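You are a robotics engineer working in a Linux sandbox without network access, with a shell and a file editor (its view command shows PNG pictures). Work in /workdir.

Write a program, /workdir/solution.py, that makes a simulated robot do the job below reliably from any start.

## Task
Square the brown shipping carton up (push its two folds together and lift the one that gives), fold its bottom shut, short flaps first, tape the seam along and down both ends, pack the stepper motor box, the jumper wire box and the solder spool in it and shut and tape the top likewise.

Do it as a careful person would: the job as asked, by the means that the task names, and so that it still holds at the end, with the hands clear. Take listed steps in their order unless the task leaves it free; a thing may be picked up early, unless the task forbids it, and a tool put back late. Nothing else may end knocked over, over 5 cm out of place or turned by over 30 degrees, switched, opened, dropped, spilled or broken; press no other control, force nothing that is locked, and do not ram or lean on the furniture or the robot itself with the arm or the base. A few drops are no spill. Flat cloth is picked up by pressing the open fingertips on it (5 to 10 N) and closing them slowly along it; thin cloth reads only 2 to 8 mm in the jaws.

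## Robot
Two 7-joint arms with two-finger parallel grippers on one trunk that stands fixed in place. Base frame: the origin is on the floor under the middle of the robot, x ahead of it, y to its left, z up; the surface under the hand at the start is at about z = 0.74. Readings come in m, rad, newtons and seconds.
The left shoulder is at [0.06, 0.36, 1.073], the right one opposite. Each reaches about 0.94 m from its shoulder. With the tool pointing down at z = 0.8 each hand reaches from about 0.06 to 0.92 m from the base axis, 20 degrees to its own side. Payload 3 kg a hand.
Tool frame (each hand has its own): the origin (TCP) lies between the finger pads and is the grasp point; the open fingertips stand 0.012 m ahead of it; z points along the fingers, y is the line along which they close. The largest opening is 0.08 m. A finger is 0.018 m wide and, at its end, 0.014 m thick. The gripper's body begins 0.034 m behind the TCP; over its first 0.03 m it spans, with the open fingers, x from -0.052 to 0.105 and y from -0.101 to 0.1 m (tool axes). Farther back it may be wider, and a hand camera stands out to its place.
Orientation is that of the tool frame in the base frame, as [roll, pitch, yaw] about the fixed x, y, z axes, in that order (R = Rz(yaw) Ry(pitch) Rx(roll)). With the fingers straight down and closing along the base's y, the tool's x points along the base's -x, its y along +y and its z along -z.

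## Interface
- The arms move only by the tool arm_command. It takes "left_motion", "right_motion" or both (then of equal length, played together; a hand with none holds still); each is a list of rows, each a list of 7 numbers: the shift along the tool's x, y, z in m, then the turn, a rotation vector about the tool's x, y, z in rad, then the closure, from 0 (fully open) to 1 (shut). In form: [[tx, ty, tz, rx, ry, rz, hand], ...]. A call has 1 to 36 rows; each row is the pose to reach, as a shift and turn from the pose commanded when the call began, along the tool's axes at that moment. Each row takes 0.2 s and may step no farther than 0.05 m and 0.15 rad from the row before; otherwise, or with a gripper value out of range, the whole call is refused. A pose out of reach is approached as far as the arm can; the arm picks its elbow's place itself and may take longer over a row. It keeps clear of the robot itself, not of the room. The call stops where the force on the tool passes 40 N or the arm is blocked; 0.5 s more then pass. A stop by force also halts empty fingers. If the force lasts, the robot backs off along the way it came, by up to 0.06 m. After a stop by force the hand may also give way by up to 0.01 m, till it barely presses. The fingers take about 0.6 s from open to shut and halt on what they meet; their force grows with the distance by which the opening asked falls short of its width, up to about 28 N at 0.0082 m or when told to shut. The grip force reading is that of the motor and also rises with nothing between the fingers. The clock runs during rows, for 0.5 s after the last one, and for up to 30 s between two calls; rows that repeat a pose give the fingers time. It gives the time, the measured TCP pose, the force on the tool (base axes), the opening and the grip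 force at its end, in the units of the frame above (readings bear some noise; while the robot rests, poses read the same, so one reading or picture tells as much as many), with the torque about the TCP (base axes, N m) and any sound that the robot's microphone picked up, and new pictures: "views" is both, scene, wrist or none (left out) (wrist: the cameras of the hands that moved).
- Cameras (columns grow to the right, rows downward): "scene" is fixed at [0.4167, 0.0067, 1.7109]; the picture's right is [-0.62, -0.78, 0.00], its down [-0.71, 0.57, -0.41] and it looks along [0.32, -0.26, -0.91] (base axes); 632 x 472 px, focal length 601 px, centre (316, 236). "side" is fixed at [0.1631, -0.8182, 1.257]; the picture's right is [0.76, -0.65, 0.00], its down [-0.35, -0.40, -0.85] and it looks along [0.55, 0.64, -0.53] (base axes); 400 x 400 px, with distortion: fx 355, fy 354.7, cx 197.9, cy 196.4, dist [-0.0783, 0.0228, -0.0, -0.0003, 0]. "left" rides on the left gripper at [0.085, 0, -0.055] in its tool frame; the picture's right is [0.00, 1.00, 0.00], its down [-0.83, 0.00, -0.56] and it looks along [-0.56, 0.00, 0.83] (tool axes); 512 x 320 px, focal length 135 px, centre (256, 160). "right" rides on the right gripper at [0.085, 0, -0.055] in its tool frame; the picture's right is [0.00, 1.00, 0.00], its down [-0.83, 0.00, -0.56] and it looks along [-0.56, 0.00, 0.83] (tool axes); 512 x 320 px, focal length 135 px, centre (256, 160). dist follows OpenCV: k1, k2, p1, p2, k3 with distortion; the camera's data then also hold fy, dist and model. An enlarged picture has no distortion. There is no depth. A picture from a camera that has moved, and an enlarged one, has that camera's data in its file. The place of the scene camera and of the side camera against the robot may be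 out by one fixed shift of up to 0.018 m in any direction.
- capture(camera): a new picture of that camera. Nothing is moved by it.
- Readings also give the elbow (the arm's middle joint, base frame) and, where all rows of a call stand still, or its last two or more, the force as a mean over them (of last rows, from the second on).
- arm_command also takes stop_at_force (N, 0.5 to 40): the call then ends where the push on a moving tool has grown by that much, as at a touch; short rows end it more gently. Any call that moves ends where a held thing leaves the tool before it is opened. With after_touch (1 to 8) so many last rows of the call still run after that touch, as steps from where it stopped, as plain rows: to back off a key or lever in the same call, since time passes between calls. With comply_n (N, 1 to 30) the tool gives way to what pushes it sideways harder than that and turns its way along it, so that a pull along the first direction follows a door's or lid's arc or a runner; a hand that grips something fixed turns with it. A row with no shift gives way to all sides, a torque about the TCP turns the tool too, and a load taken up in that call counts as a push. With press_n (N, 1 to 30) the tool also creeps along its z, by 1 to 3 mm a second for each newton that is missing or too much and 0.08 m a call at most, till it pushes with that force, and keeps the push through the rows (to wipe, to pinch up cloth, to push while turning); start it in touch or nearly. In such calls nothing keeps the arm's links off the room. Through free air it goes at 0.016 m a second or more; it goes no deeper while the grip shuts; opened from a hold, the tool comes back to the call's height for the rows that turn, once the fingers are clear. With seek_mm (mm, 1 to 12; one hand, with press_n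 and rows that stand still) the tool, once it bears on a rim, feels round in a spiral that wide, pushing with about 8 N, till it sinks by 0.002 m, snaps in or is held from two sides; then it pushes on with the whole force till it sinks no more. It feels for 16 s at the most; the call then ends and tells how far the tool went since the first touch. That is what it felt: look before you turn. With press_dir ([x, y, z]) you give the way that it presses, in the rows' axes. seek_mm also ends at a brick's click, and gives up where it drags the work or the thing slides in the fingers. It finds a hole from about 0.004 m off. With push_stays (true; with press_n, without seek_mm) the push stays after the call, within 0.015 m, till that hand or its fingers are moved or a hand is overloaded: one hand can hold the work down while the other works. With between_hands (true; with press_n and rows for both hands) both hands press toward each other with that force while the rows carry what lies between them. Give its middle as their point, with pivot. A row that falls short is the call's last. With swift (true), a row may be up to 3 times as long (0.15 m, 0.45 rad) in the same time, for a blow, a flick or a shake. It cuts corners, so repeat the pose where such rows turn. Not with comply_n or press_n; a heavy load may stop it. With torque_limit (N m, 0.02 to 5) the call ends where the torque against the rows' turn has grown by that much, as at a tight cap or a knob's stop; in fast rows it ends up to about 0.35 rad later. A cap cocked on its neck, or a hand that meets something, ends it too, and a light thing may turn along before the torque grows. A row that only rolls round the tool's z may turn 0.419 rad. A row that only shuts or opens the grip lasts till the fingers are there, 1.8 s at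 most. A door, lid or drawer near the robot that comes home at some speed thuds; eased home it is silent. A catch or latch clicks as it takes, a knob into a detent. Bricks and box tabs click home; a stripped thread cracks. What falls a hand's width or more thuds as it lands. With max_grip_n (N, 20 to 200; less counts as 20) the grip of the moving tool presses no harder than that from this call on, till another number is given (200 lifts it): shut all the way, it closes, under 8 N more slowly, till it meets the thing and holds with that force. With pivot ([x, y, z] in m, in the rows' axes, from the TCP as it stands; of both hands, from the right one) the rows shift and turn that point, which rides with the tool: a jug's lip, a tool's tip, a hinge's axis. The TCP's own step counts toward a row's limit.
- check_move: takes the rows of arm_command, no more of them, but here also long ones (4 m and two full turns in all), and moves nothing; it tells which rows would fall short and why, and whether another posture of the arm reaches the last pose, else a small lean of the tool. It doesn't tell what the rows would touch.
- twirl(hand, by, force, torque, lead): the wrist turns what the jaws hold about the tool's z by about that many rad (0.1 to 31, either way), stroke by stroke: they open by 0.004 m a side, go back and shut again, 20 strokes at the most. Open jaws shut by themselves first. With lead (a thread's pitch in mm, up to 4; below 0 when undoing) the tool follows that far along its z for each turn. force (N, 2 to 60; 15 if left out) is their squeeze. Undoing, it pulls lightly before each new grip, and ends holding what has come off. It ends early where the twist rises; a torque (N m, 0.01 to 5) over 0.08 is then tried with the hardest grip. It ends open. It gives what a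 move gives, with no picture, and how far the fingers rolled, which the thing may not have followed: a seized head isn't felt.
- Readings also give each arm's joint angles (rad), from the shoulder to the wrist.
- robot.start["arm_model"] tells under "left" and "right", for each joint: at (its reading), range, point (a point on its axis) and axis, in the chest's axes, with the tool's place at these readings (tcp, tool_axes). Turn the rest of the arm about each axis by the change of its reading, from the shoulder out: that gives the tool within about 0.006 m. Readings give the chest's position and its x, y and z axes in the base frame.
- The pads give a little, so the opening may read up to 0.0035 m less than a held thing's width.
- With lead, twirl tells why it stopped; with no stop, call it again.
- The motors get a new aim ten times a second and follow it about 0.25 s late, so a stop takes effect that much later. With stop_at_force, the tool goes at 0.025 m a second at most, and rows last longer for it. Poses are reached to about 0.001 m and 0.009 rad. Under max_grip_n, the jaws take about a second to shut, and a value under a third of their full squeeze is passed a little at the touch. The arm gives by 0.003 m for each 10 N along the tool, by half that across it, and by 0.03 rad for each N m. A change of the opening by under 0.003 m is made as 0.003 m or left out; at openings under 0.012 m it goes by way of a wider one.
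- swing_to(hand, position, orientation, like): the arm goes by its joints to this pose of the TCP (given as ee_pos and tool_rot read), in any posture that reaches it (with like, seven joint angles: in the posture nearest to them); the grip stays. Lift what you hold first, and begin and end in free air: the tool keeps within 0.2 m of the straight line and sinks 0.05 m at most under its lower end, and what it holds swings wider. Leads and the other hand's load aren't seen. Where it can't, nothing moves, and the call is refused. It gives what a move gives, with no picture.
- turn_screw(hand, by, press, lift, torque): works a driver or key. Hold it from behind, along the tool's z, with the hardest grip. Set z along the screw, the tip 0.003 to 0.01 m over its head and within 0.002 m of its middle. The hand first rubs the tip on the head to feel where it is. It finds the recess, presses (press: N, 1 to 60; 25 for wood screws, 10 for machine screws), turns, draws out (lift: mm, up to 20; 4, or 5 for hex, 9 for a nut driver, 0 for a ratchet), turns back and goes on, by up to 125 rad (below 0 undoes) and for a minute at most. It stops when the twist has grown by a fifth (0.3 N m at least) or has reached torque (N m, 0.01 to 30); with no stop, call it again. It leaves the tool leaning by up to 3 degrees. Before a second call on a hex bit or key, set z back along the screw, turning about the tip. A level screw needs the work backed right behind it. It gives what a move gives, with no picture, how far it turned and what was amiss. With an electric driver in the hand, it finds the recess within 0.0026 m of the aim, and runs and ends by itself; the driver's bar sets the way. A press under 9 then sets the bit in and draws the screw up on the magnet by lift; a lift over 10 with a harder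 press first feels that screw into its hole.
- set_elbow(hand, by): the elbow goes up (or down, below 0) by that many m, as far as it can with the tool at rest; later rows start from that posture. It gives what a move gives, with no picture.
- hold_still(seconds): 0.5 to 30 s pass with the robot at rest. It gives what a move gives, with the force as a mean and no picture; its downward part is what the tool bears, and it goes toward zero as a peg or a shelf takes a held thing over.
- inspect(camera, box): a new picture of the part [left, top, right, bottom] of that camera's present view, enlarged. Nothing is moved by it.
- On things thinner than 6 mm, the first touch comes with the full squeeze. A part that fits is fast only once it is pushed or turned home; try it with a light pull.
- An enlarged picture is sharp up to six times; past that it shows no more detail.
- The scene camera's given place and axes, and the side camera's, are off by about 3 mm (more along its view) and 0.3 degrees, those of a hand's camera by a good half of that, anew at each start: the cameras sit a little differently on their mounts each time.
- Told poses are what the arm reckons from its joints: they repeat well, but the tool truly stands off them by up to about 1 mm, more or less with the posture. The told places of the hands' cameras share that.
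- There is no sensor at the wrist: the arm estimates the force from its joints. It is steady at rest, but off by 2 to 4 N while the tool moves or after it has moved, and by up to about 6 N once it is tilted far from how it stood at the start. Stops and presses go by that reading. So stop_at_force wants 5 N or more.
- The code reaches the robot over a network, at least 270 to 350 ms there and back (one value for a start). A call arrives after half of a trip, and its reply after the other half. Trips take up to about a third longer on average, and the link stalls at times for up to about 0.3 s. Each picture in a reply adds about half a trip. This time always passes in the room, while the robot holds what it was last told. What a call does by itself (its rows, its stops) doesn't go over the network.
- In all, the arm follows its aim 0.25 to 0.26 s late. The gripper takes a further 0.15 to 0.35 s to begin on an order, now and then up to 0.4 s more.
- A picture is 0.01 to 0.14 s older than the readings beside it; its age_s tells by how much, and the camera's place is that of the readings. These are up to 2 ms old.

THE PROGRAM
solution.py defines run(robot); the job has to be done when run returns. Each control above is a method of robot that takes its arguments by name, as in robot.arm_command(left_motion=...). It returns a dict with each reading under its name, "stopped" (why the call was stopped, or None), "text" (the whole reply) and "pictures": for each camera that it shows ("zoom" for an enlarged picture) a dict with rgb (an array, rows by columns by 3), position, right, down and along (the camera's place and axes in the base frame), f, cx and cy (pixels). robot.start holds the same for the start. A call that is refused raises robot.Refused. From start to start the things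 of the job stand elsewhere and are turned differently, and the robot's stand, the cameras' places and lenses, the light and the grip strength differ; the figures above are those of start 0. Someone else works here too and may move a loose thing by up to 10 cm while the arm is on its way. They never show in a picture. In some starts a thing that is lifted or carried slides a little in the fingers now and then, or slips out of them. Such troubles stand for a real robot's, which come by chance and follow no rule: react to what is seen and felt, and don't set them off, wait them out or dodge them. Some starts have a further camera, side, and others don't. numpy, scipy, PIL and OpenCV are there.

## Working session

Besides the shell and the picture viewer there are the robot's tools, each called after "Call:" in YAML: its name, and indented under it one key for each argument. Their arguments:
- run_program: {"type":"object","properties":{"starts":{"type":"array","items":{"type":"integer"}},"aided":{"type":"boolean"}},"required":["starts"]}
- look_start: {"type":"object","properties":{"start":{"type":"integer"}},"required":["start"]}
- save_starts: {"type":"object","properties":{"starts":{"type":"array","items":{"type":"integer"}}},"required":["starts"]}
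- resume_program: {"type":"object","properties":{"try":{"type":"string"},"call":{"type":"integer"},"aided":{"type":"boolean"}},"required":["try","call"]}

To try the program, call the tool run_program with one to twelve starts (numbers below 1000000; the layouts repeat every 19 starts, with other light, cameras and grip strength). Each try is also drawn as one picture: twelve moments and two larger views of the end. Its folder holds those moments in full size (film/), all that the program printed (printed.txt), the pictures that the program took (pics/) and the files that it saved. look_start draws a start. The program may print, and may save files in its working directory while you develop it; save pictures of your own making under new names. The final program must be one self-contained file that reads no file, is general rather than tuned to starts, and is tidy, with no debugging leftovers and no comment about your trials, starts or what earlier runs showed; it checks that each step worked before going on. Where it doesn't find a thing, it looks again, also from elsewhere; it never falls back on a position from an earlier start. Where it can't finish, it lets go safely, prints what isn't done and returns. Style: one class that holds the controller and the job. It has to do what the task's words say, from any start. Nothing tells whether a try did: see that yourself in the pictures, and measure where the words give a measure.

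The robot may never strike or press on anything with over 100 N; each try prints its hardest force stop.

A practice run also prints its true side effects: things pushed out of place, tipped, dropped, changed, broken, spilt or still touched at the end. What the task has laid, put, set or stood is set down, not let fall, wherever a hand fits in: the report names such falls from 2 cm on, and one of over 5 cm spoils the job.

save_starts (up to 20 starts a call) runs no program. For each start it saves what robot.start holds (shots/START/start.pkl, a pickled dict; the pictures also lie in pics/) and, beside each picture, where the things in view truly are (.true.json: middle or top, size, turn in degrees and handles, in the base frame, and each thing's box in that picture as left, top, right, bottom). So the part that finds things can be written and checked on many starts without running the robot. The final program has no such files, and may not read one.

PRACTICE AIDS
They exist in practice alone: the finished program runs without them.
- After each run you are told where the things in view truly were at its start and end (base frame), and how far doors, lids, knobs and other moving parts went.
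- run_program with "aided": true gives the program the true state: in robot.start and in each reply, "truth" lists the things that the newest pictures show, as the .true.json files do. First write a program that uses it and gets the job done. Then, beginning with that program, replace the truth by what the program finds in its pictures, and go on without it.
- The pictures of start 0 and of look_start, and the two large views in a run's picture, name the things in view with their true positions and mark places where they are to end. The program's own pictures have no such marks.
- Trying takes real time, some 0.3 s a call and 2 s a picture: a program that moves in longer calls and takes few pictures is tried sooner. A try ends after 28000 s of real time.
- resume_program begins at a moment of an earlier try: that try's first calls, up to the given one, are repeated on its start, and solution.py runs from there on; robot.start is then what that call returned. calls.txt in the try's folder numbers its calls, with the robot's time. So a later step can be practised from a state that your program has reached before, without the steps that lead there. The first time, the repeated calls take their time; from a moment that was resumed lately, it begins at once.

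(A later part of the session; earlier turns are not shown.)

```bash
cd /workdir; cat src/5_items.py src/6_job.py src/7_run.txt
```

```text
    # ------------------------------------------------------------------ the things to pack

    def things_besides(self, name):
        return [(*self.items[other], SIZES[other]) for other in self.items if other != name]

    def best_grasp(self, name, boxes, lean):
        """The left hand's easiest (yaw, lean) on a thing, or None."""
        place, yaw = self.items[name]
        room, yaw = max((ease('left', place + grip_height(name), yaw + turn, lean, boxes)
                         - abs(wrap(yaw + turn + 70)) / 1e5, yaw + turn) for turn in range(0, 360, SYMMETRY[name]))
        return (yaw, lean) if room > 0 else None

    def packing_grasp(self, name, ignored=None):
        """The grasp with which a thing can be packed when its turn has come, or None."""
        later = list(STACK)[list(STACK).index(name) + 1:]
        boxes = [(*self.items[other], SIZES[other]) for other in later if other in self.items and other != ignored]
        return self.best_grasp(name, boxes + OPEN_CARTON, STACK[name][2])

    def room_aside(self, name, places, yaw):
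        """How far a thing at these places is from where the carton is turned about and worked on."""
        points = outline(name, places, yaw)
        lane = np.array([0.5, 0, TABLE]), 0, (0.36 if name == STEPPER else 0.28, 1, 0.1)
        turning = np.linalg.norm(points - STATION, axis=-1) - 0.148
        return np.min([turning] + [distance(points, box) for box in [lane] + self.flat_lane], axis=(0, -1))

    def in_the_way(self):
        """The things that lie where the carton needs room, or where they can't be taken up for packing."""
        return [name for name in STACK
                if self.room_aside(name, *self.items[name]) < 0.002 or not self.best_grasp(name, OPEN_CARTON, STACK[name][2])]

    def best_spot(self, name, boxes, lean, aside):
        """(merit, place, yaw) of a free spot where a thing can be set down with this lean and is easy to pack from."""
        order = list(STACK)
        leaving = self.in_the_way() if aside else []
        later = [(*self.items[other], SIZES[other]) for other in order[order.index(name) + 1:]
                 if other in self.items and other not in leaving]
        hands = [(self.items[other][0] + grip_height(other), down(*self.packing_grasp(other, name)))
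                 for other in order[:order.index(name)] if other in self.items and self.packing_grasp(other, name)]
        best = -np.inf, None, None
        for yaw in range(-195, 31, 15):
            places = spots_to_pack_from(name, yaw)
            needed = np.minimum(ease('left', places + grip_height(name), yaw, lean, boxes),
                                np.min([distance(outline(name, places, yaw), box) for box in boxes], axis=(0, -1)) - 0.008)
            if aside:
                needed = np.minimum(needed, self.room_aside(name, places, yaw) - 0.006)
            places, needed = places[needed > 0], needed[needed > 0]
            wanted = np.min([ease('left', places + grip_height(name), yaw, STACK[name][2], later + OPEN_CARTON)]
                            + [2 * hand_clearance(point - places, axes, [(0 * Z, yaw, SIZES[name])]) - 0.004
                               for point, axes in hands], axis=0)
            merit = (np.minimum(needed, 0.012) + np.clip(wanted, -0.02, 0.012) + 0.02 * (wanted > 0.004)
                     - np.linalg.norm(places[:, :2] - PARKING[name], axis=1) / 8)
            best = max([best, *((value, place, yaw) for value, place in zip(merit, places))], key=lambda spot: spot[0])
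        return best

    def plan_shift(self, name, carton, aside):
        """A move that carries the named thing, or one that hinders its grasp, to a good spot; or None."""
        apart = {other: np.linalg.norm(self.items[other][0] - self.items[name][0]) for other in self.items}
        for mover in sorted(apart, key=apart.get):
            rest = [(*self.items[other], SIZES[other]) for other in self.items if other not in (name, mover)] + carton
            boxes = self.things_besides(mover) + carton
            grasps = filter(None, (self.best_grasp(mover, boxes, lean) for lean in LEANS))
            if apart[mover] < 0.16 and any(self.best_grasp(name, rest, lean) for lean in LEANS):
                plans = [(*self.best_spot(mover, boxes, grasp[1], aside), grasp) for grasp in grasps]
                _, place, yaw, grasp = max(plans, key=lambda plan: plan[0], default=(None,) * 4)
                if place is not None and (mover == name or np.linalg.norm(place - self.items[mover][0]) > 0.025):
                    return (mover, (place, self.items[mover][1] + yaw - grasp[0]),
                            partial(self.shift_item, mover, grasp, (place, yaw), boxes))
        return None

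    def plan_slide(self, name, carton):
        """A move that draws a thing that can't be gripped where it lies to an easier place; or None."""
        (place, yaw), boxes = self.items[name], self.things_besides(name) + carton
        shifts = np.array([rot(Z, way) @ X * length for way in range(0, 360, 15) for length in (0.03, 0.06, 0.09, 0.12)])
        shifts = shifts[(place + shifts)[:, 1] < max(place[1], 0.21) + 0.001]
        tracks = place + shifts[:, None] * np.linspace(0.2, 1, 5)[:, None]
        room = np.min([distance(outline(name, tracks, yaw), box) for box in boxes], axis=(0, 2, 3))
        gain = np.max([ease('left', place + shifts + grip_height(name), yaw + turn, lean, boxes)
                       for turn, lean in product(range(0, 360, SYMMETRY[name]), (0, 25))], axis=0)
        shift = shifts[np.argmax(np.minimum(room, 0.005) * 20 + gain - np.linalg.norm(shifts, axis=1) / 50)]
        point = place + unit(shift) * 0.012 + Z * SIZES[name][2]
        merit, *pose = max(
            (ease(hand, point + Z * TIP + np.outer([0, 1], shift), turn, lean, boxes, 0.1).min() - lean / 1e4
             - 0.01 * (hand == 'right'), hand, turn, lean) for hand, turn, lean in product(SIDES, range(0, 360, 15), (0, 20, 35, 45)))
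        return (name, (place + shift, yaw), partial(self.slide_item, name, point, shift, *pose)) if merit > -0.018 else None

    def make_way(self, waiting, carton, aside):
        """Plans moves, each (thing, its new pose, action), until no thing is waiting any more, and makes the first."""
        items, plans = self.items, []
        for order in permutations(waiting()):
            self.items, moves = dict(items), []
            while (names := [name for name in (*order, *STACK) if name in waiting()]) and len(moves) < 7:
                move = self.plan_shift(names[0], carton, aside) or self.plan_slide(names[0], carton)
                if not move:
                    break
                moves.append(move)
                self.items[move[0]] = move[1]
            plans += [(bool(names), len(moves), moves[0])] if moves else []
            if not names and len(moves) <= len(order):
                break
        self.items = items
        if not plans:
            raise RuntimeError('a thing to pack is out of reach')
        name, pose, action = min(plans, key=lambda plan: plan[:2])[2]
        action()
        self.items[name] = pose

    def slide_item(self, name, point, shift, hand, yaw, lean):
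        """Presses a hand's fingertips on a point of a thing and draws it over the table."""
        press = touching(point, Z, down(yaw, lean), 0.85) - Z * 0.003
        self.reach_in(hand, self.turning(hand, press + Z * 0.2, yaw, lean) + [(press + Z * 0.07, None, 0.85)])
        self.expect(name, *self.items[name])
        self.confirm([hand])
        self.move_hand(hand, [(press + Z * 0.012, None, None, 0.07), (press, None, None, 0.015),
                              (press + shift, None, None, 0.05), (press + shift + Z * 0.2,)])

    def take_item(self, name, yaw, lean):
        """Looks at a thing from close by, grips it and lifts it a little."""
        place, first = self.items[name]
        self.reach_in('left', self.turning('left', np.r_[place[:2], CARRY_HEIGHT], yaw, lean)
                      + [(place + grip_height(name) + Z * 0.065, None, 0)])
        (x, y, seen), sure = self.measure(partial(placed, HUES[name]), (*place[:2], first), first_steps(name), ['left'])
        turn = wrap(seen - first, SYMMETRY[name])
        if sure < 0.45 or np.hypot(x - place[0], y - place[1]) > 0.012 or abs(turn) > 10:
            raise RuntimeError(f'the {name} has been moved')
        self.items[name] = np.array([x, y, TABLE]), seen
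        tcp = self.items[name][0] + grip_height(name)
        self.move(left=[(tcp + Z * 0.065, down(yaw + turn, lean)), (tcp + Z * 0.03,), (tcp, None, None, 0.06)])
        self.taken = tcp, yaw + turn, lean
        self.seize('left', 20)
        self.carry('left', [(tcp + Z * 0.02, None, None, 0.05)])

    def set_down(self, tcp):
        """Lowers the thing in the left hand until it stands, and lets go of it."""
        self.move(left=(tcp - Z * 0.006,), speed=0.02, stop_at_force=6, may_stop=True)
        self.release('left', 0)
        self.move(left=[self.shifted('left', Z * 0.03) + (None, None, 0.08), (np.r_[tcp[:2], CARRY_HEIGHT],)])

    def put_item_back(self):
        tcp, yaw, lean = self.taken
        above = np.r_[self.aim['left'][0][:2], CARRY_HEIGHT]
        self.carry('left', [(above,)] + self.turning('left', np.r_[tcp[:2], CARRY_HEIGHT], yaw, lean, lean, above)
                   + [(tcp + Z * 0.02, None, None, 0.1)])
        self.set_down(tcp)

    def shift_item(self, name, grasp, spot, boxes):
        """Carries a thing to a spot, no higher than it has to."""
        self.take_item(name, *grasp)
        start, end = self.items[name][0], spot[0]
        track = np.linspace(start, end, 30)
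        in_line = [box[2][2] for box in boxes if distance(track, box).min() < 0.13]
        lift = grip_height(name) + Z * (max(in_line, default=0) + 0.018)
        self.carry('left', [(start + lift,)] + self.turning('left', end + lift, spot[1], grasp[1], grasp[1], start + lift)
                   + [(end + grip_height(name) + Z * 0.015, None, None, 0.1)])
        self.set_down(end + grip_height(name))

    def lower_into(self, name):
        """Carries the thing in the left hand into the carton."""
        across, floor, lean = STACK[name]
        centre, yaw = self.carton
        above = np.r_[self.aim['left'][0][:2], CARRY_HEIGHT]
        tcp = centre + rot(Z, yaw) @ Y * across + Z * floor + grip_height(name)
        self.carry('left', [(above,)] + self.turning('left', np.r_[tcp[:2], CARRY_HEIGHT], yaw - 90, lean, lean, above))
        self.carry('left', [(tcp + Z * 0.07, None, None, 0.15), (tcp + Z * 0.025, None, None, 0.04)])
        self.set_down(tcp)

    def lies_inside(self, name):
        """Looks down into the carton and tells whether the thing is in its place there."""
        across, floor, lean = STACK[name]
        centre, yaw = self.carton
        place = centre + rot(Z, yaw) @ Y * across
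        self.move(left=self.turning('left', np.r_[place[:2], CARRY_HEIGHT], yaw - 90, lean))
        guesses = [(*place[:2], yaw + turn) for turn in range(0, 360, 90)]
        return self.measure(partial(placed, HUES[name], height=floor), guesses, first_steps(name), ['left'])[1] > 0.45

    # ------------------------------------------------------------------ the job
    # Each stage first looks. It tells True if it sees its work done, and otherwise works on it.

    def lay_ready(self):
        """Moves the things out of the way, and then the flat carton into place."""
        centre, angle = self.flat = self.find_flat(self.flat)
        self.align_scene_camera(centre, angle)
        path = flat_path(centre, angle)
        self.flat_lane = [(*pose, (FLAT_LENGTH, FLAT_WIDTH, 0.013)) for pose in path + flat_path(*path[-1])]
        self.items = {name: self.find(name, ['left'], self.items.get(name)) for name in STACK}
        self.go_home()
        self.expect(FLAT, centre, angle)
        if self.in_the_way():
            self.make_way(self.in_the_way, self.flat_lane[:1], aside=True)
        elif abs(angle - 90) < 6 and np.linalg.norm(centre - FLAT_PLACE) < 0.012:
            return True
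        elif np.linalg.norm((centre - SHOULDER)[:2]) > 0.77:
            self.drag_flat(centre, TURNING_PLACE)
            self.flat = TURNING_PLACE, angle
        else:
            self.turn_flat(centre, angle)
            self.flat = path[-1]

    def square_carton(self):
        offset = X * (FLAT_LENGTH - LENGTH) / 2
        if self.lying is not None:
            middle, angle, wall = self.find_lying()
            if wall > 68:
                return True
            if wall > 12:
                return self.square_up(middle - rot(Z, angle) @ offset, angle, int(wall))
        if self.lay_ready():
            centre, angle = self.flat
            self.lying = (*(centre + rot(Z, angle) @ (offset + X * 0.015))[:2], angle, 80)
            self.square_up(centre, angle)

    def turn_bottom_up(self):
        if self.carton:
            with suppress(LookupError):
                return bool(self.find_standing(RIM_BOTTOM_UP, (0, 0)))
        middle, angle, wall = self.find_lying()
        self.carton = None
        middle = middle - rot(Z, angle) @ X * WIDTH * cos(wall) / 2 + Z * 0.0785
        self.roll_over(middle, angle - 90, 0.113, Z * 0.042, STATION + Z * 0.126, 0, 0.165, 0)
        self.carton = STATION, 90

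    def line_up(self):
        centre, yaw, skew, _, _ = self.find_standing(RIM_BOTTOM_UP, (0, 0))
        if abs(yaw - STATION_YAW) < 6 and abs(skew) < 6 and np.linalg.norm(centre - STATION) < 0.02:
            return True
        self.swivel(centre, yaw, RIM_BOTTOM_UP)
        self.carton = STATION, STATION_YAW

    def open_wide(self):
        centre, yaw, _, _, long = self.find_standing(RIM_UPRIGHT, (0, 0), (0, SPREAD))
        if long < -35:
            return True
        self.spread_long_flaps(centre, yaw, RIM_UPRIGHT)

    def shut_short_flaps(self, rim, long):
        centre, yaw, _, short, _ = self.find_standing(rim, (0, long), (88, long))
        if short > 55:
            return True
        self.fold_short_flaps(centre, yaw, rim)

    def shut_long_flaps(self, rim, long):
        centre, yaw, _, _, long = self.find_standing(rim, (88, long), (88, 42))
        if long > 25:
            return True
        self.fold_long_flaps(centre, yaw, rim, int(long) - 6)

    def lay_gun_ready(self, rim):
        """A gun that has fallen is drawn into the open, laid on its plate and turned so that it can be gripped."""
        centre, turned = self.carton
        place, yaw, turn = self.find_gun(['scene', 'right'], standing_carton(rim, *centre[:2], turned, 0, 88, 45)[0][1])
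        if turn in (90, 270):
            self.topple_gun(place, yaw, turn)
        elif place[1] > -0.34 or abs(yaw - GUN_YAW) > 70 and np.linalg.norm(place - CLEARING) > 0.05:
            carton = centre, turned, (LENGTH + 0.01, WIDTH + 0.01, 0.22)
            _, *grasp = max((ease('right', place + Z * 0.064, turn, lean, [carton], 0.1) + lean / 1e4, turn, lean)
                            for turn, lean in product(range(-60, 166, 15), (0, -12, -22)))
            self.slide_gun(place, [place - Y * 0.12] * bool(place[1] > -0.34) + [CLEARING], *grasp)
        elif abs(yaw - GUN_YAW) > 70 and not turn:
            self.steer_gun(place, yaw)
        elif turn:
            self.flip_gun(place, yaw)
        else:
            return True

    def tape_seam(self, rim):
        if not self.lay_gun_ready(rim):
            return False
        if self.taped == rim and (np.linalg.norm(self.gun[0] - self.gun_home[0]) > 0.025 or abs(self.gun[1] - self.gun_home[1]) > 15):
            self.take_gun()
            return self.put_gun_back()
        self.go_home()
        centre, yaw, _, _, long = self.find_standing(rim, (88, 40), (88, 88))
        if long > 75 and self.taped == rim:
            return True
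        self.hold_flaps_shut(centre, yaw, rim)
        self.take_gun()
        self.run_tape(centre, yaw, rim)
        self.put_gun_back()

    def turn_upright(self):
        centre, yaw, *_ = self.find_standing(RIM_BOTTOM_UP, (90, 90))
        self.roll_over(centre + Z * 0.126, yaw, 0.078, 0 * Z, STATION + Z * 0.113, STATION_YAW, 0.182, 15)
        self.expect(ON_END, STATION, STATION_YAW)
        self.roll_over(STATION + Z * 0.113, STATION_YAW, 0.078, Z * 0.01 - X * 0.03, STATION + Z * 0.052, STATION_YAW, 0.14, 15)
        self.carton = STATION, STATION_YAW
        self.go_home()
        return bool(self.find_standing(RIM_UPRIGHT, (0, 0)))

    def pack(self, name):
        self.find_standing(RIM_UPRIGHT, (0, SPREAD))
        if self.brought != name:
            carton = self.sought(*self.found)[0][1]
            self.items = {other: self.find(other, ['scene', 'left'], self.items[other], carton) for other in self.items}
            self.go_home()
            grasp = self.packing_grasp(name)
            if not grasp:
                return self.make_way(lambda: [] if self.packing_grasp(name) else [name], OPEN_CARTON, aside=False)
            self.take_item(name, *grasp)
            self.brought = name
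            self.lower_into(name)
        self.brought = None
        if self.lies_inside(name):
            del self.items[name]
            return True

    def stages(self):
        closing = {rim: [(f"fold the {end}'s short flaps", partial(self.shut_short_flaps, rim, long)),
                         (f"fold the {end}'s long flaps", partial(self.shut_long_flaps, rim, long)),
                         (f'tape the {end}', partial(self.tape_seam, rim))]
                   for rim, long, end in ((RIM_BOTTOM_UP, 0, 'bottom'), (RIM_UPRIGHT, SPREAD, 'top'))}
        return [('square the carton up', self.square_carton),
                ('turn it bottom up', self.turn_bottom_up), ('line it up', self.line_up), *closing[RIM_BOTTOM_UP],
                ('turn it upright', self.turn_upright), ("open the top's long flaps", self.open_wide),
                *((f'pack the {name}', partial(self.pack, name)) for name in STACK), *closing[RIM_UPRIGHT]]

    def back_off(self):
        """Sets down what the hands hold and takes them clear."""
        for hand, put_back in (('right', self.put_gun_back), ('left', self.put_item_back)) * 2:
            if self.holds(hand):
                with suppress(RuntimeError):
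                    put_back()
        self.loaded.clear()
        self.move(**{hand: [(None, None, 0)] * 3 + [self.shifted(hand, Z * 0.1 * (self.aim[hand][0][2] < 1.03))] for hand in SIDES},
                  may_stop=True)
        self.go_home()

    def see_through(self, stage):
        troubles = 0
        for _ in range(25):
            try:
                self.go_home()
                if stage():
                    return
            except (RuntimeError, self.robot.Refused) as trouble:
                print(f'Starting over, since {trouble}.')
                troubles += 1
                if troubles > 8:
                    break
                self.back_off()
        raise RuntimeError('it failed again and again')

    def do_job(self):
        stages = self.stages()
        try:
            self.go_home()
            self.learn_cameras()
            while stages:
                self.see_through(stages[0][1])
                del stages[0]
            self.go_home()
        except (RuntimeError, LookupError, self.robot.Refused) as trouble:
            with suppress(RuntimeError, self.robot.Refused):
                self.back_off()
            print(f'Stopped, since {trouble}. Not done:', '; '.join(name for name, _ in stages) or 'taking the hands home')


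def run(robot):
    CartonPacker(robot).do_job()
```

```bash
cd /workdir; cat src/1_sight.py src/3_vision.py
```

```text
def block(xs, ys, zs):
    return np.array(list(product(xs, ys, zs)), float)


def disc(x, y, z, radius):
    return np.array([(x + radius * cos(angle), y + radius * sin(angle), z) for angle in range(0, 360, 15)])


def drum(x, y, radius):
    return np.r_[disc(x, y, -0.024, radius), disc(x, y, 0.024, radius)]


def placed(layers, x, y, yaw, height=0.0):
    """A model is a list of layers, each a colour and the convex parts that show it. This puts one on the table."""
    axes = rot(Z, yaw)
    return [(colour, [part @ axes.T + (x, y, TABLE + height) for part in parts]) for colour, parts in layers]


HANDLE, ROLL = block((-0.183, -0.063), (-0.04, -0.018), (-0.0155, 0.0155)), drum(0, 0, 0.055)
NOSE = np.r_[drum(0.11, -0.0595, 0.012), drum(0.025, -0.02, 0.02)]
PLATE = np.array([(x, y, -0.028) for x, y in ((-0.071, -0.047), (-0.071, 0.014), (0.06, 0.012), (0.124, -0.044), (0.119, -0.053))])
HIDDEN_BY = np.empty((0, 3))                                    # in a list of parts: those after it hide those before it
LOOKS = {
    JUMPER: [('dark green', [block((-0.0525, 0.0525), (-0.024, 0.024), (0, 0.03))]),
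             ('mint', [block((-0.0525, -0.0265), (-0.024, 0.024), [0.03])])],
    SPOOL: [('blue', [np.r_[disc(0, 0, 0.03, 0.027)[[k - 1, k]], disc(0, 0, 0.03, 0.02)[[k - 1, k]]] for k in range(24)]),
            ('pale', [disc(0, 0, 0.03, 0.0195)])],
    STEPPER: [('mint', [block((-0.025, -0.012), (-0.028, 0.028), [0.048])]),
              ('pale', [block((-0.025, 0.025), (-0.028, 0.028), [0.048])])],
    FLAT: [('brown', [block((-FLAT_LENGTH / 2, FLAT_LENGTH / 2), (-FLAT_WIDTH / 2, FLAT_WIDTH / 2), (0.002, 0.009))])],
    ON_END: [('brown', [block((-0.126, 0.053), (-0.078, 0.078), (0, 0.226))])]}

# From close by the things lie in the hand's shadow, where only their hues tell.
HUES = {name: [(colour, LOOKS[name][0][1])] for name, colour in ((JUMPER, 'dark green'), (SPOOL, 'blue'), (STEPPER, 'green'))}


def first_steps(name):
    return (0.015, 0.015, 6) if name == FLAT else (0.006, 0.006, 8 * (name != SPOOL))


def resting_gun(x, y, yaw, turn, pitch, height):
    """The tape gun, turned about its handle from lying on its plate."""
    parts = [HANDLE, ROLL, HIDDEN_BY, PLATE] if turn == 180 else [HANDLE, ROLL, NOSE]
    parts = [part @ (rot(Y, -pitch) @ rot(X, turn)).T for part in parts]
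    return placed([('red', parts[:1]), ('warm', parts)], x, y, yaw, height)


def lying_carton(x, y, yaw, wall):
    """The carton on its long side, its short walls raised by this angle; x, y are the middle of that side."""
    section = [(end * LENGTH / 2 - up * WIDTH * cos(wall), up * (CARD + WIDTH * abs(sin(wall))))
               for end, up in product((-1, 1), (0, 1))]
    return placed([('brown', [np.array([(u, side * FLAT_WIDTH / 2, z) for u, z in section for side in (-1, 1)])])], x, y, yaw)


def standing_carton(rim, x, y, yaw, skew, short, long):
    """The carton with its upper flaps turned in by these angles."""
    half = np.array([LENGTH, WIDTH]) / 2
    parts = [block((-half[0], half[0]), (-half[1], half[1]), [0])] * (rim == RIM_UPRIGHT)
    for side, (axis, angle, hinge) in product((-1, 1), ((0, short, rim - CARD), (1, long, rim))):
        faces, width = half[axis] + np.array([-CARD, CARD]) / 2, half[1 - axis] + CARD / 2
        wall = block(side * faces, (-width, width), (0, hinge - TABLE))
        flap = np.array([(side * (face - reach * sin(angle)), end * (width - CARD), hinge - TABLE + reach * cos(angle))
                         for face, reach, end in product(faces, (0, FLAP), (-1, 1))])
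        parts += [part[:, [axis, 1 - axis, 2]] for part in (wall, flap)]
    return placed([('brown', [part + np.outer(part[:, 1] * sin(skew), X) for part in parts])], x, y, yaw)


def project(camera, points):
    offset = points - camera['position']
    depth = np.maximum(offset @ camera['along'], 0.005)[..., None]
    return offset @ np.transpose([camera['right'], camera['down']]) / depth * camera['f'] + (camera['cx'], camera['cy'])


def back_project(camera, pixel, height):
    ray = np.array([(pixel[0] - camera['cx']) / camera['f'], (pixel[1] - camera['cy']) / camera['f'], 1])
    ray = ray @ np.array([camera['right'], camera['down'], camera['along']])
    return camera['position'] + ray * (height - camera['position'][2]) / ray[2]


def silhouette(view, parts):
    mask, shade = np.zeros(view['rgb'].shape[:2], np.uint8), 1
    for part in parts:
        if len(part):
            corners = np.clip(project(view, part) - 0.5, -9000, 9000) * 16
            cv2.fillConvexPoly(mask, cv2.convexHull(corners.astype(np.int32)), shade, shift=4)
        else:
            shade = 0
    return mask


def tints(picture):
    """The logarithms of red to green, of blue to green and of the brightness."""
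    light = np.log(cv2.GaussianBlur(picture['rgb'].astype(np.float32), (0, 0), 0.8) + 4)
    return np.dstack([light[..., 0] - light[..., 1], light[..., 2] - light[..., 1], light.mean(axis=2)])


def colour_cast(picture):
    """The tint in which a camera shows the grey table."""
    points = block(np.arange(0.42, 0.79, 0.01), np.arange(-0.6, 0.24, 0.01), [TABLE])
    pixels = project(picture, points).astype(int)
    pixels = pixels[(pixels >= 0).all(axis=1) & (pixels < picture['rgb'].shape[1::-1]).all(axis=1)]
    samples = tints(picture)[pixels[:, 1], pixels[:, 0]]
    samples = samples[samples[:, 2] > np.median(samples[:, 2]) - 0.8]
    warmth = samples[:, 0] - samples[:, 1]
    return np.median(samples[abs(warmth - np.percentile(warmth, 30)) < 0.08], axis=0) * [1, 1, 0]


def colour_maps(picture, cast, scale):
    """For each colour a map from -1 (not it) to 1; scale is the size of a pixel on the things."""
    red, blue, light = cv2.split(tints(picture) - np.float32(cast))
    coarse = cv2.resize(np.uint8(light * 40), None, fx=scale / 0.006, fy=scale / 0.006, interpolation=cv2.INTER_AREA)
    light -= cv2.resize(cv2.medianBlur(coarse, 27).astype(np.float32) + 0.5, light.shape[::-1]) / 40
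    green, pale = (-red - 0.14) / 0.12, (light - 0.13) / 0.12
    mint = np.minimum(green, (light + 0.3) / 0.25)
    maps = {'brown': np.minimum.reduce([(red - blue - 0.26) / 0.2, (red - 0.02) / 0.1, (0.65 - red) / 0.15]),
            'red': (red + 0.6 * blue - 0.35) / 0.25, 'warm': (red - 0.16) / 0.12,
            'green': green, 'mint': mint, 'pale': np.maximum(pale, mint),
            'dark green': np.maximum(green, (-light - 0.75) / 0.3), 'blue': (blue - red - 0.25) / 0.2}
    return {colour: cv2.GaussianBlur(np.clip(values, -1, 1), (0, 0), max(0.6, 0.0008 / scale)) for colour, values in maps.items()}


def match(views, layers):
    """The area of the right colour that a model covers in the views, less that of the wrong one."""
    total = 0.0
    for view, (colour, parts) in product(views, layers):
        mask = silhouette(view, parts)
        total += cv2.mean(view[colour], mask)[0] * cv2.countNonZero(mask) * view['scale'] ** 2
    return total


def likeness(views, layers):
    """From 0 to 1, how well a model's layers agree with the patches of their colours, as far as they are in sight."""
    shares = []
    for colour, parts in layers:
        common, union, seen = 0, 1e-6, 0
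        for view in views:
            inside = silhouette(view, parts) > 0
            near = cv2.distanceTransform(np.uint8(~inside), cv2.DIST_L2, 3) < 0.2 * np.sqrt(inside.sum())
            common += np.sum(inside & (view[colour] > 0)) * view['scale'] ** 2
            union += np.sum(inside & (view[colour] < 0) | near & (view[colour] > 0)) * view['scale'] ** 2
            seen = max(seen, np.sum(inside & (view[colour] != 0)) / (np.sum(inside) + 20))
        shares.append(common / union * min(1, seen / 0.35))
    return np.prod(shares) ** (1 / len(shares))


def fit(views, model, guess, steps):
    """The model's parameters that match the views best, sought from a guess; those with no step stay."""
    guess, steps = np.array(guess, float), np.diag(steps)[np.flatnonzero(steps)]
    for size in (1, 0.3):
        simplex = np.vstack([np.zeros(len(steps)), np.eye(len(steps))]) * size
        guess = guess + minimize(lambda change: -match(views, model(*(guess + change @ steps))), simplex[0], method='Nelder-Mead',
                                 options={'initial_simplex': simplex, 'xatol': 0.03, 'fatol': 1, 'maxfev': 300}).x @ steps
    return guess



    # ------------------------------------------------------------------ looking

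    def learn_cameras(self):
        """Notes each camera's colour cast and how it sits on its hand."""
        for name in CAMERAS:
            picture = self.call('capture', camera=name)['pictures'][name]
            self.cameras[name] = {key: picture[key] for key in ('position', 'right', 'down', 'along', 'f', 'cx', 'cy')}
            self.cameras[name].update(shift=np.zeros(3), cast=colour_cast(picture), size=picture['rgb'].shape[1::-1],
                                      pose=self.pose(name) if name in SIDES else None)

    def camera(self, name):
        camera = self.cameras[name]
        if name not in SIDES:
            return dict(camera, position=camera['position'] + camera['shift'])
        (then, first), (now, axes) = camera['pose'], self.pose(name)
        turn = axes @ first.T
        return dict(camera, position=now + turn @ (camera['position'] - then),
                    **{key: turn @ camera[key] for key in ('right', 'down', 'along')})

    def robot_parts(self, camera):
        """The parts of the robot that can hide things from this camera."""
        parts = []
        for hand, side in SIDES.items():
            (tcp, axes), half = self.pose(hand), self.gap(hand) / 2
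            tool = [np.r_[block((-0.011, 0.011), (way * (half - 0.001), way * (half + 0.016)), [0.013]),
                          block((-0.014, 0.014), (way * (half - 0.001), way * (half + 0.03)), [-0.036])] for way in (1, -1)]
            tool.append(block((-0.05, 0.026), (-0.104, 0.104), (-0.1, -0.034)))
            if hand != camera:
                tool += [block((0.03, 0.108), (-0.045, 0.045), (-0.08, -0.03)), block((-0.055, 0.055), (-0.055, 0.055), (-0.3, -0.1))]
                joints = tcp - axes[:, 2] * WRIST, self.reading[hand + '_elbow'], SHOULDER * [1, side, 1]
                bulks = [block(*[(-size, size)] * 3) + joint for size, joint in zip((0.07, 0.07, 0.065), joints)]
                bulks.append(block((-0.12, 0.12), (-0.12, 0.12), (-0.05, 0.05)) + joints[0] + unit(joints[1] - joints[0]) * 0.09)
                parts += [np.vstack([bulks[0], bulks[1], bulks[3]]), np.vstack(bulks[1:3])]
            parts += [tcp + part @ axes.T for part in tool]
        eye = self.camera(camera)
        return [part for part in parts if ((part - eye['position']) @ eye['along']).max() > 0.03]

    def view(self, name, screens=(), around=None):
        """A new picture with its colour maps, blank where the robot or the screens hide things; enlarged round given points."""
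        camera = self.camera(name)
        if around is None:
            picture, middle = self.call('capture', camera=name)['pictures'][name], STATION
        else:
            pixels, middle = np.clip(project(camera, around), 0, camera['size']), around.mean(axis=0)
            box = np.r_[pixels.min(axis=0), pixels.max(axis=0)].astype(int)
            if min(box[2:] - box[:2]) < 12:
                return None
            picture = self.call('inspect', camera=name, box=box.tolist())['pictures']['zoom']
        picture = dict(picture, position=picture['position'] + camera['shift'])
        scale = np.clip((middle - camera['position']) @ camera['along'], 0.08, None) / picture['f']
        free = 1 - silhouette(picture, [*self.robot_parts(name), *screens])
        maps = {colour: values * free for colour, values in colour_maps(picture, camera['cast'], scale).items()}
        return dict(picture, scale=scale, free=free, **maps)

    def measure(self, model, guesses, steps, cameras, screens=()):
        """Fits a model that is near one of the guesses to enlarged pictures. Gives its parameters and their likeness."""
        guesses = np.atleast_2d(guesses)
        points = np.vstack([part for guess in guesses for _, parts in model(*guess) for part in parts])
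        around = np.vstack([points + corner for corner in block((-0.04, 0.04), (-0.04, 0.04), [0])])
        views = self.views = [view for view in (self.view(name, screens, around) for name in cameras) if view]
        found = max((fit(views, model, guess, steps) for guess in guesses), key=lambda found: match(views, model(*found)))
        return found, likeness(views, model(*found))

    def search(self, model, rests, steps, camera, screens):
        """Seeks a model all over the table in one camera's picture. Gives its parameters and their likeness."""
        view = self.view(camera, screens)
        colour, parts = model(*STATION[:2], 0, *rests[0])[0]
        area = cv2.countNonZero(silhouette(view, parts))
        _, _, stats, centres = cv2.connectedComponentsWithStats(np.uint8(view[colour] > 0))
        best = (None, 0)
        for centre, rest in product(centres[1:][(stats[1:, 4] > area / 8) & (stats[1:, 4] < area * 8)], rests):
            guesses = []
            for yaw in range(0, 360, 20):
                anchor = np.vstack(model(0, 0, yaw, *rest)[0][1]).mean(axis=0)
                guesses.append((*(back_project(view, centre + 0.5, anchor[2]) - anchor)[:2], yaw, *rest))
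            guess = max(guesses, key=lambda guess: match([view], model(*guess)))
            if 0.25 < guess[0] < 1.05 and -0.95 < guess[1] < 0.33:
                found = fit([view], model, guess, steps)
                best = max(best, (found, likeness([view], model(*found))), key=lambda result: result[1])
        return best

    def locate(self, what, model, near, rests, steps, cameras, screens=()):
        """A model's parameters: x, y, yaw and the rest, for which there may be several guesses.

        They are measured near the given (place, yaw), else sought all over the table and from other places too.
        """
        def measured(*guesses):
            self.found, sure = self.measure(model, guesses, steps, cameras, screens)
            return sure > enough

        self.sought, self.screens, enough = model, screens, SURE.get(what, 0.8)
        if near and measured(*((*near[0][:2], near[1], *rest) for rest in rests)):
            return self.found
        hands = [name for name in cameras if name in SIDES]
        for places in zip(*(LOOKOUTS[hand] for hand in hands)):
            self.go_home(*hands)
            self.move(**{hand: (np.array(place),) for hand, place in zip(hands, places)})
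            for camera in ('scene', *hands):
                rough, sure = self.search(model, rests, steps, camera, screens)
                if sure > enough and measured(rough):
                    return self.found
        raise LookupError(f'the {what} is not to be seen')

    def find(self, name, cameras, near=None, screens=()):
        """The (place, yaw) of a thing that lies on the table."""
        x, y, yaw = self.locate(name, partial(placed, LOOKS[name]), near, [()], first_steps(name), cameras, screens)
        return np.array([x, y, TABLE]), yaw

    def find_gun(self, cameras, screens=()):
        """Measures the tape gun. Gives its place, its yaw and its turn about the handle."""
        x, y, yaw, turn, *_ = self.locate(GUN, resting_gun, self.gun, GUN_RESTS, (0.006, 0.006, 8, 0, 0, 0), cameras, screens)
        self.gun = np.array([x, y, TABLE]), GUN_YAW + wrap(yaw - GUN_YAW)
        return *self.gun, turn

    def find_flat(self, near=None):
        """The flat carton's centre and the way from its raised fold to the other, told by the slots between its flaps."""
        def slot(angle):
            points = block(np.arange(0.02, 0.05, 0.001), np.r_[-0.115:-0.06:0.005, 0.065:0.12:0.005], [0.008])
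            depth = 0
            for view in self.views:
                pixels = np.float32(project(view, centre + points @ rot(Z, -angle)) - 0.5).reshape(30, -1, 2)
                in_sight = cv2.remap(view['free'], pixels, None, cv2.INTER_NEAREST).all(axis=0)
                if in_sight.sum() > 4:
                    profile = np.median(cv2.remap(tints(view)[..., 2], pixels, None, cv2.INTER_LINEAR)[:, in_sight], axis=1)
                    depth += min(np.median(profile[:6]), np.median(profile[-6:])) - profile.min()
            return depth

        centre, yaw = self.find(FLAT, tuple(SIDES), near)
        return centre, 90 + wrap(max((yaw, yaw + 180), key=slot) - 90)

    def align_scene_camera(self, centre, angle):
        """Corrects the scene camera's place by the flat carton, as the hands' cameras have measured it."""
        found, sure = self.measure(partial(placed, LOOKS[FLAT]), (*centre[:2], angle), first_steps(FLAT), ['scene'])
        shift = self.cameras['scene']['shift'] + np.r_[centre[:2] - found[:2], 0]
        if sure > 0.8 and np.linalg.norm(shift) < 0.03:
            self.cameras['scene']['shift'] = shift

    def find_lying(self):
        """Measures the carton on its side. Gives the middle of that side, its angle and that of the short walls."""
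        x, y, angle, wall = self.lying = self.locate('carton', lying_carton, (self.lying, self.lying[2]), [self.lying[3:]],
                                                     (0.01, 0.01, 4, 10), CAMERAS)
        if abs(wrap(angle - 90)) > 90:
            angle, wall = angle + 180, 180 - wall
        return np.array([x, y, TABLE]), 90 + wrap(angle - 90), wall

    def find_standing(self, rim, *flaps):
        """Measures the standing carton, whose flaps should be at one of these (short, long) angles.

        Gives its centre, its yaw, its skew and the two angles.
        """
        x, y, yaw, *angles = self.locate('carton', partial(standing_carton, rim), self.carton, [(0, *angles) for angles in flaps],
                                         (0.008, 0.008, 4, 4, 15, 15), CAMERAS)
        self.carton = np.array([x, y, TABLE]), self.carton[1] + wrap(yaw - self.carton[1], 180)
        return *self.carton, *angles

    def expect(self, name, place, yaw):
        self.sought, self.found, self.screens = partial(placed, HUES.get(name, LOOKS[name])), np.r_[place[:2], yaw], ()

    def confirm(self, cameras=CAMERAS, tolerance=0.01):
        """With hands about to touch the thing that was found last, makes sure that it is still there. Gives how far off it looks."""
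        steps = np.r_[0.006, 0.006, np.zeros(len(self.found) - 2)]
        found, sure = self.measure(self.sought, self.found, steps, cameras, self.screens)
        offset, better = np.r_[found[:2] - self.found[:2], 0], sure - likeness(self.views, self.sought(*self.found))
        if sure < 0.5 or np.linalg.norm(offset) > tolerance and better > 0.03:
            raise RuntimeError('the thing has been moved')
        return offset
```

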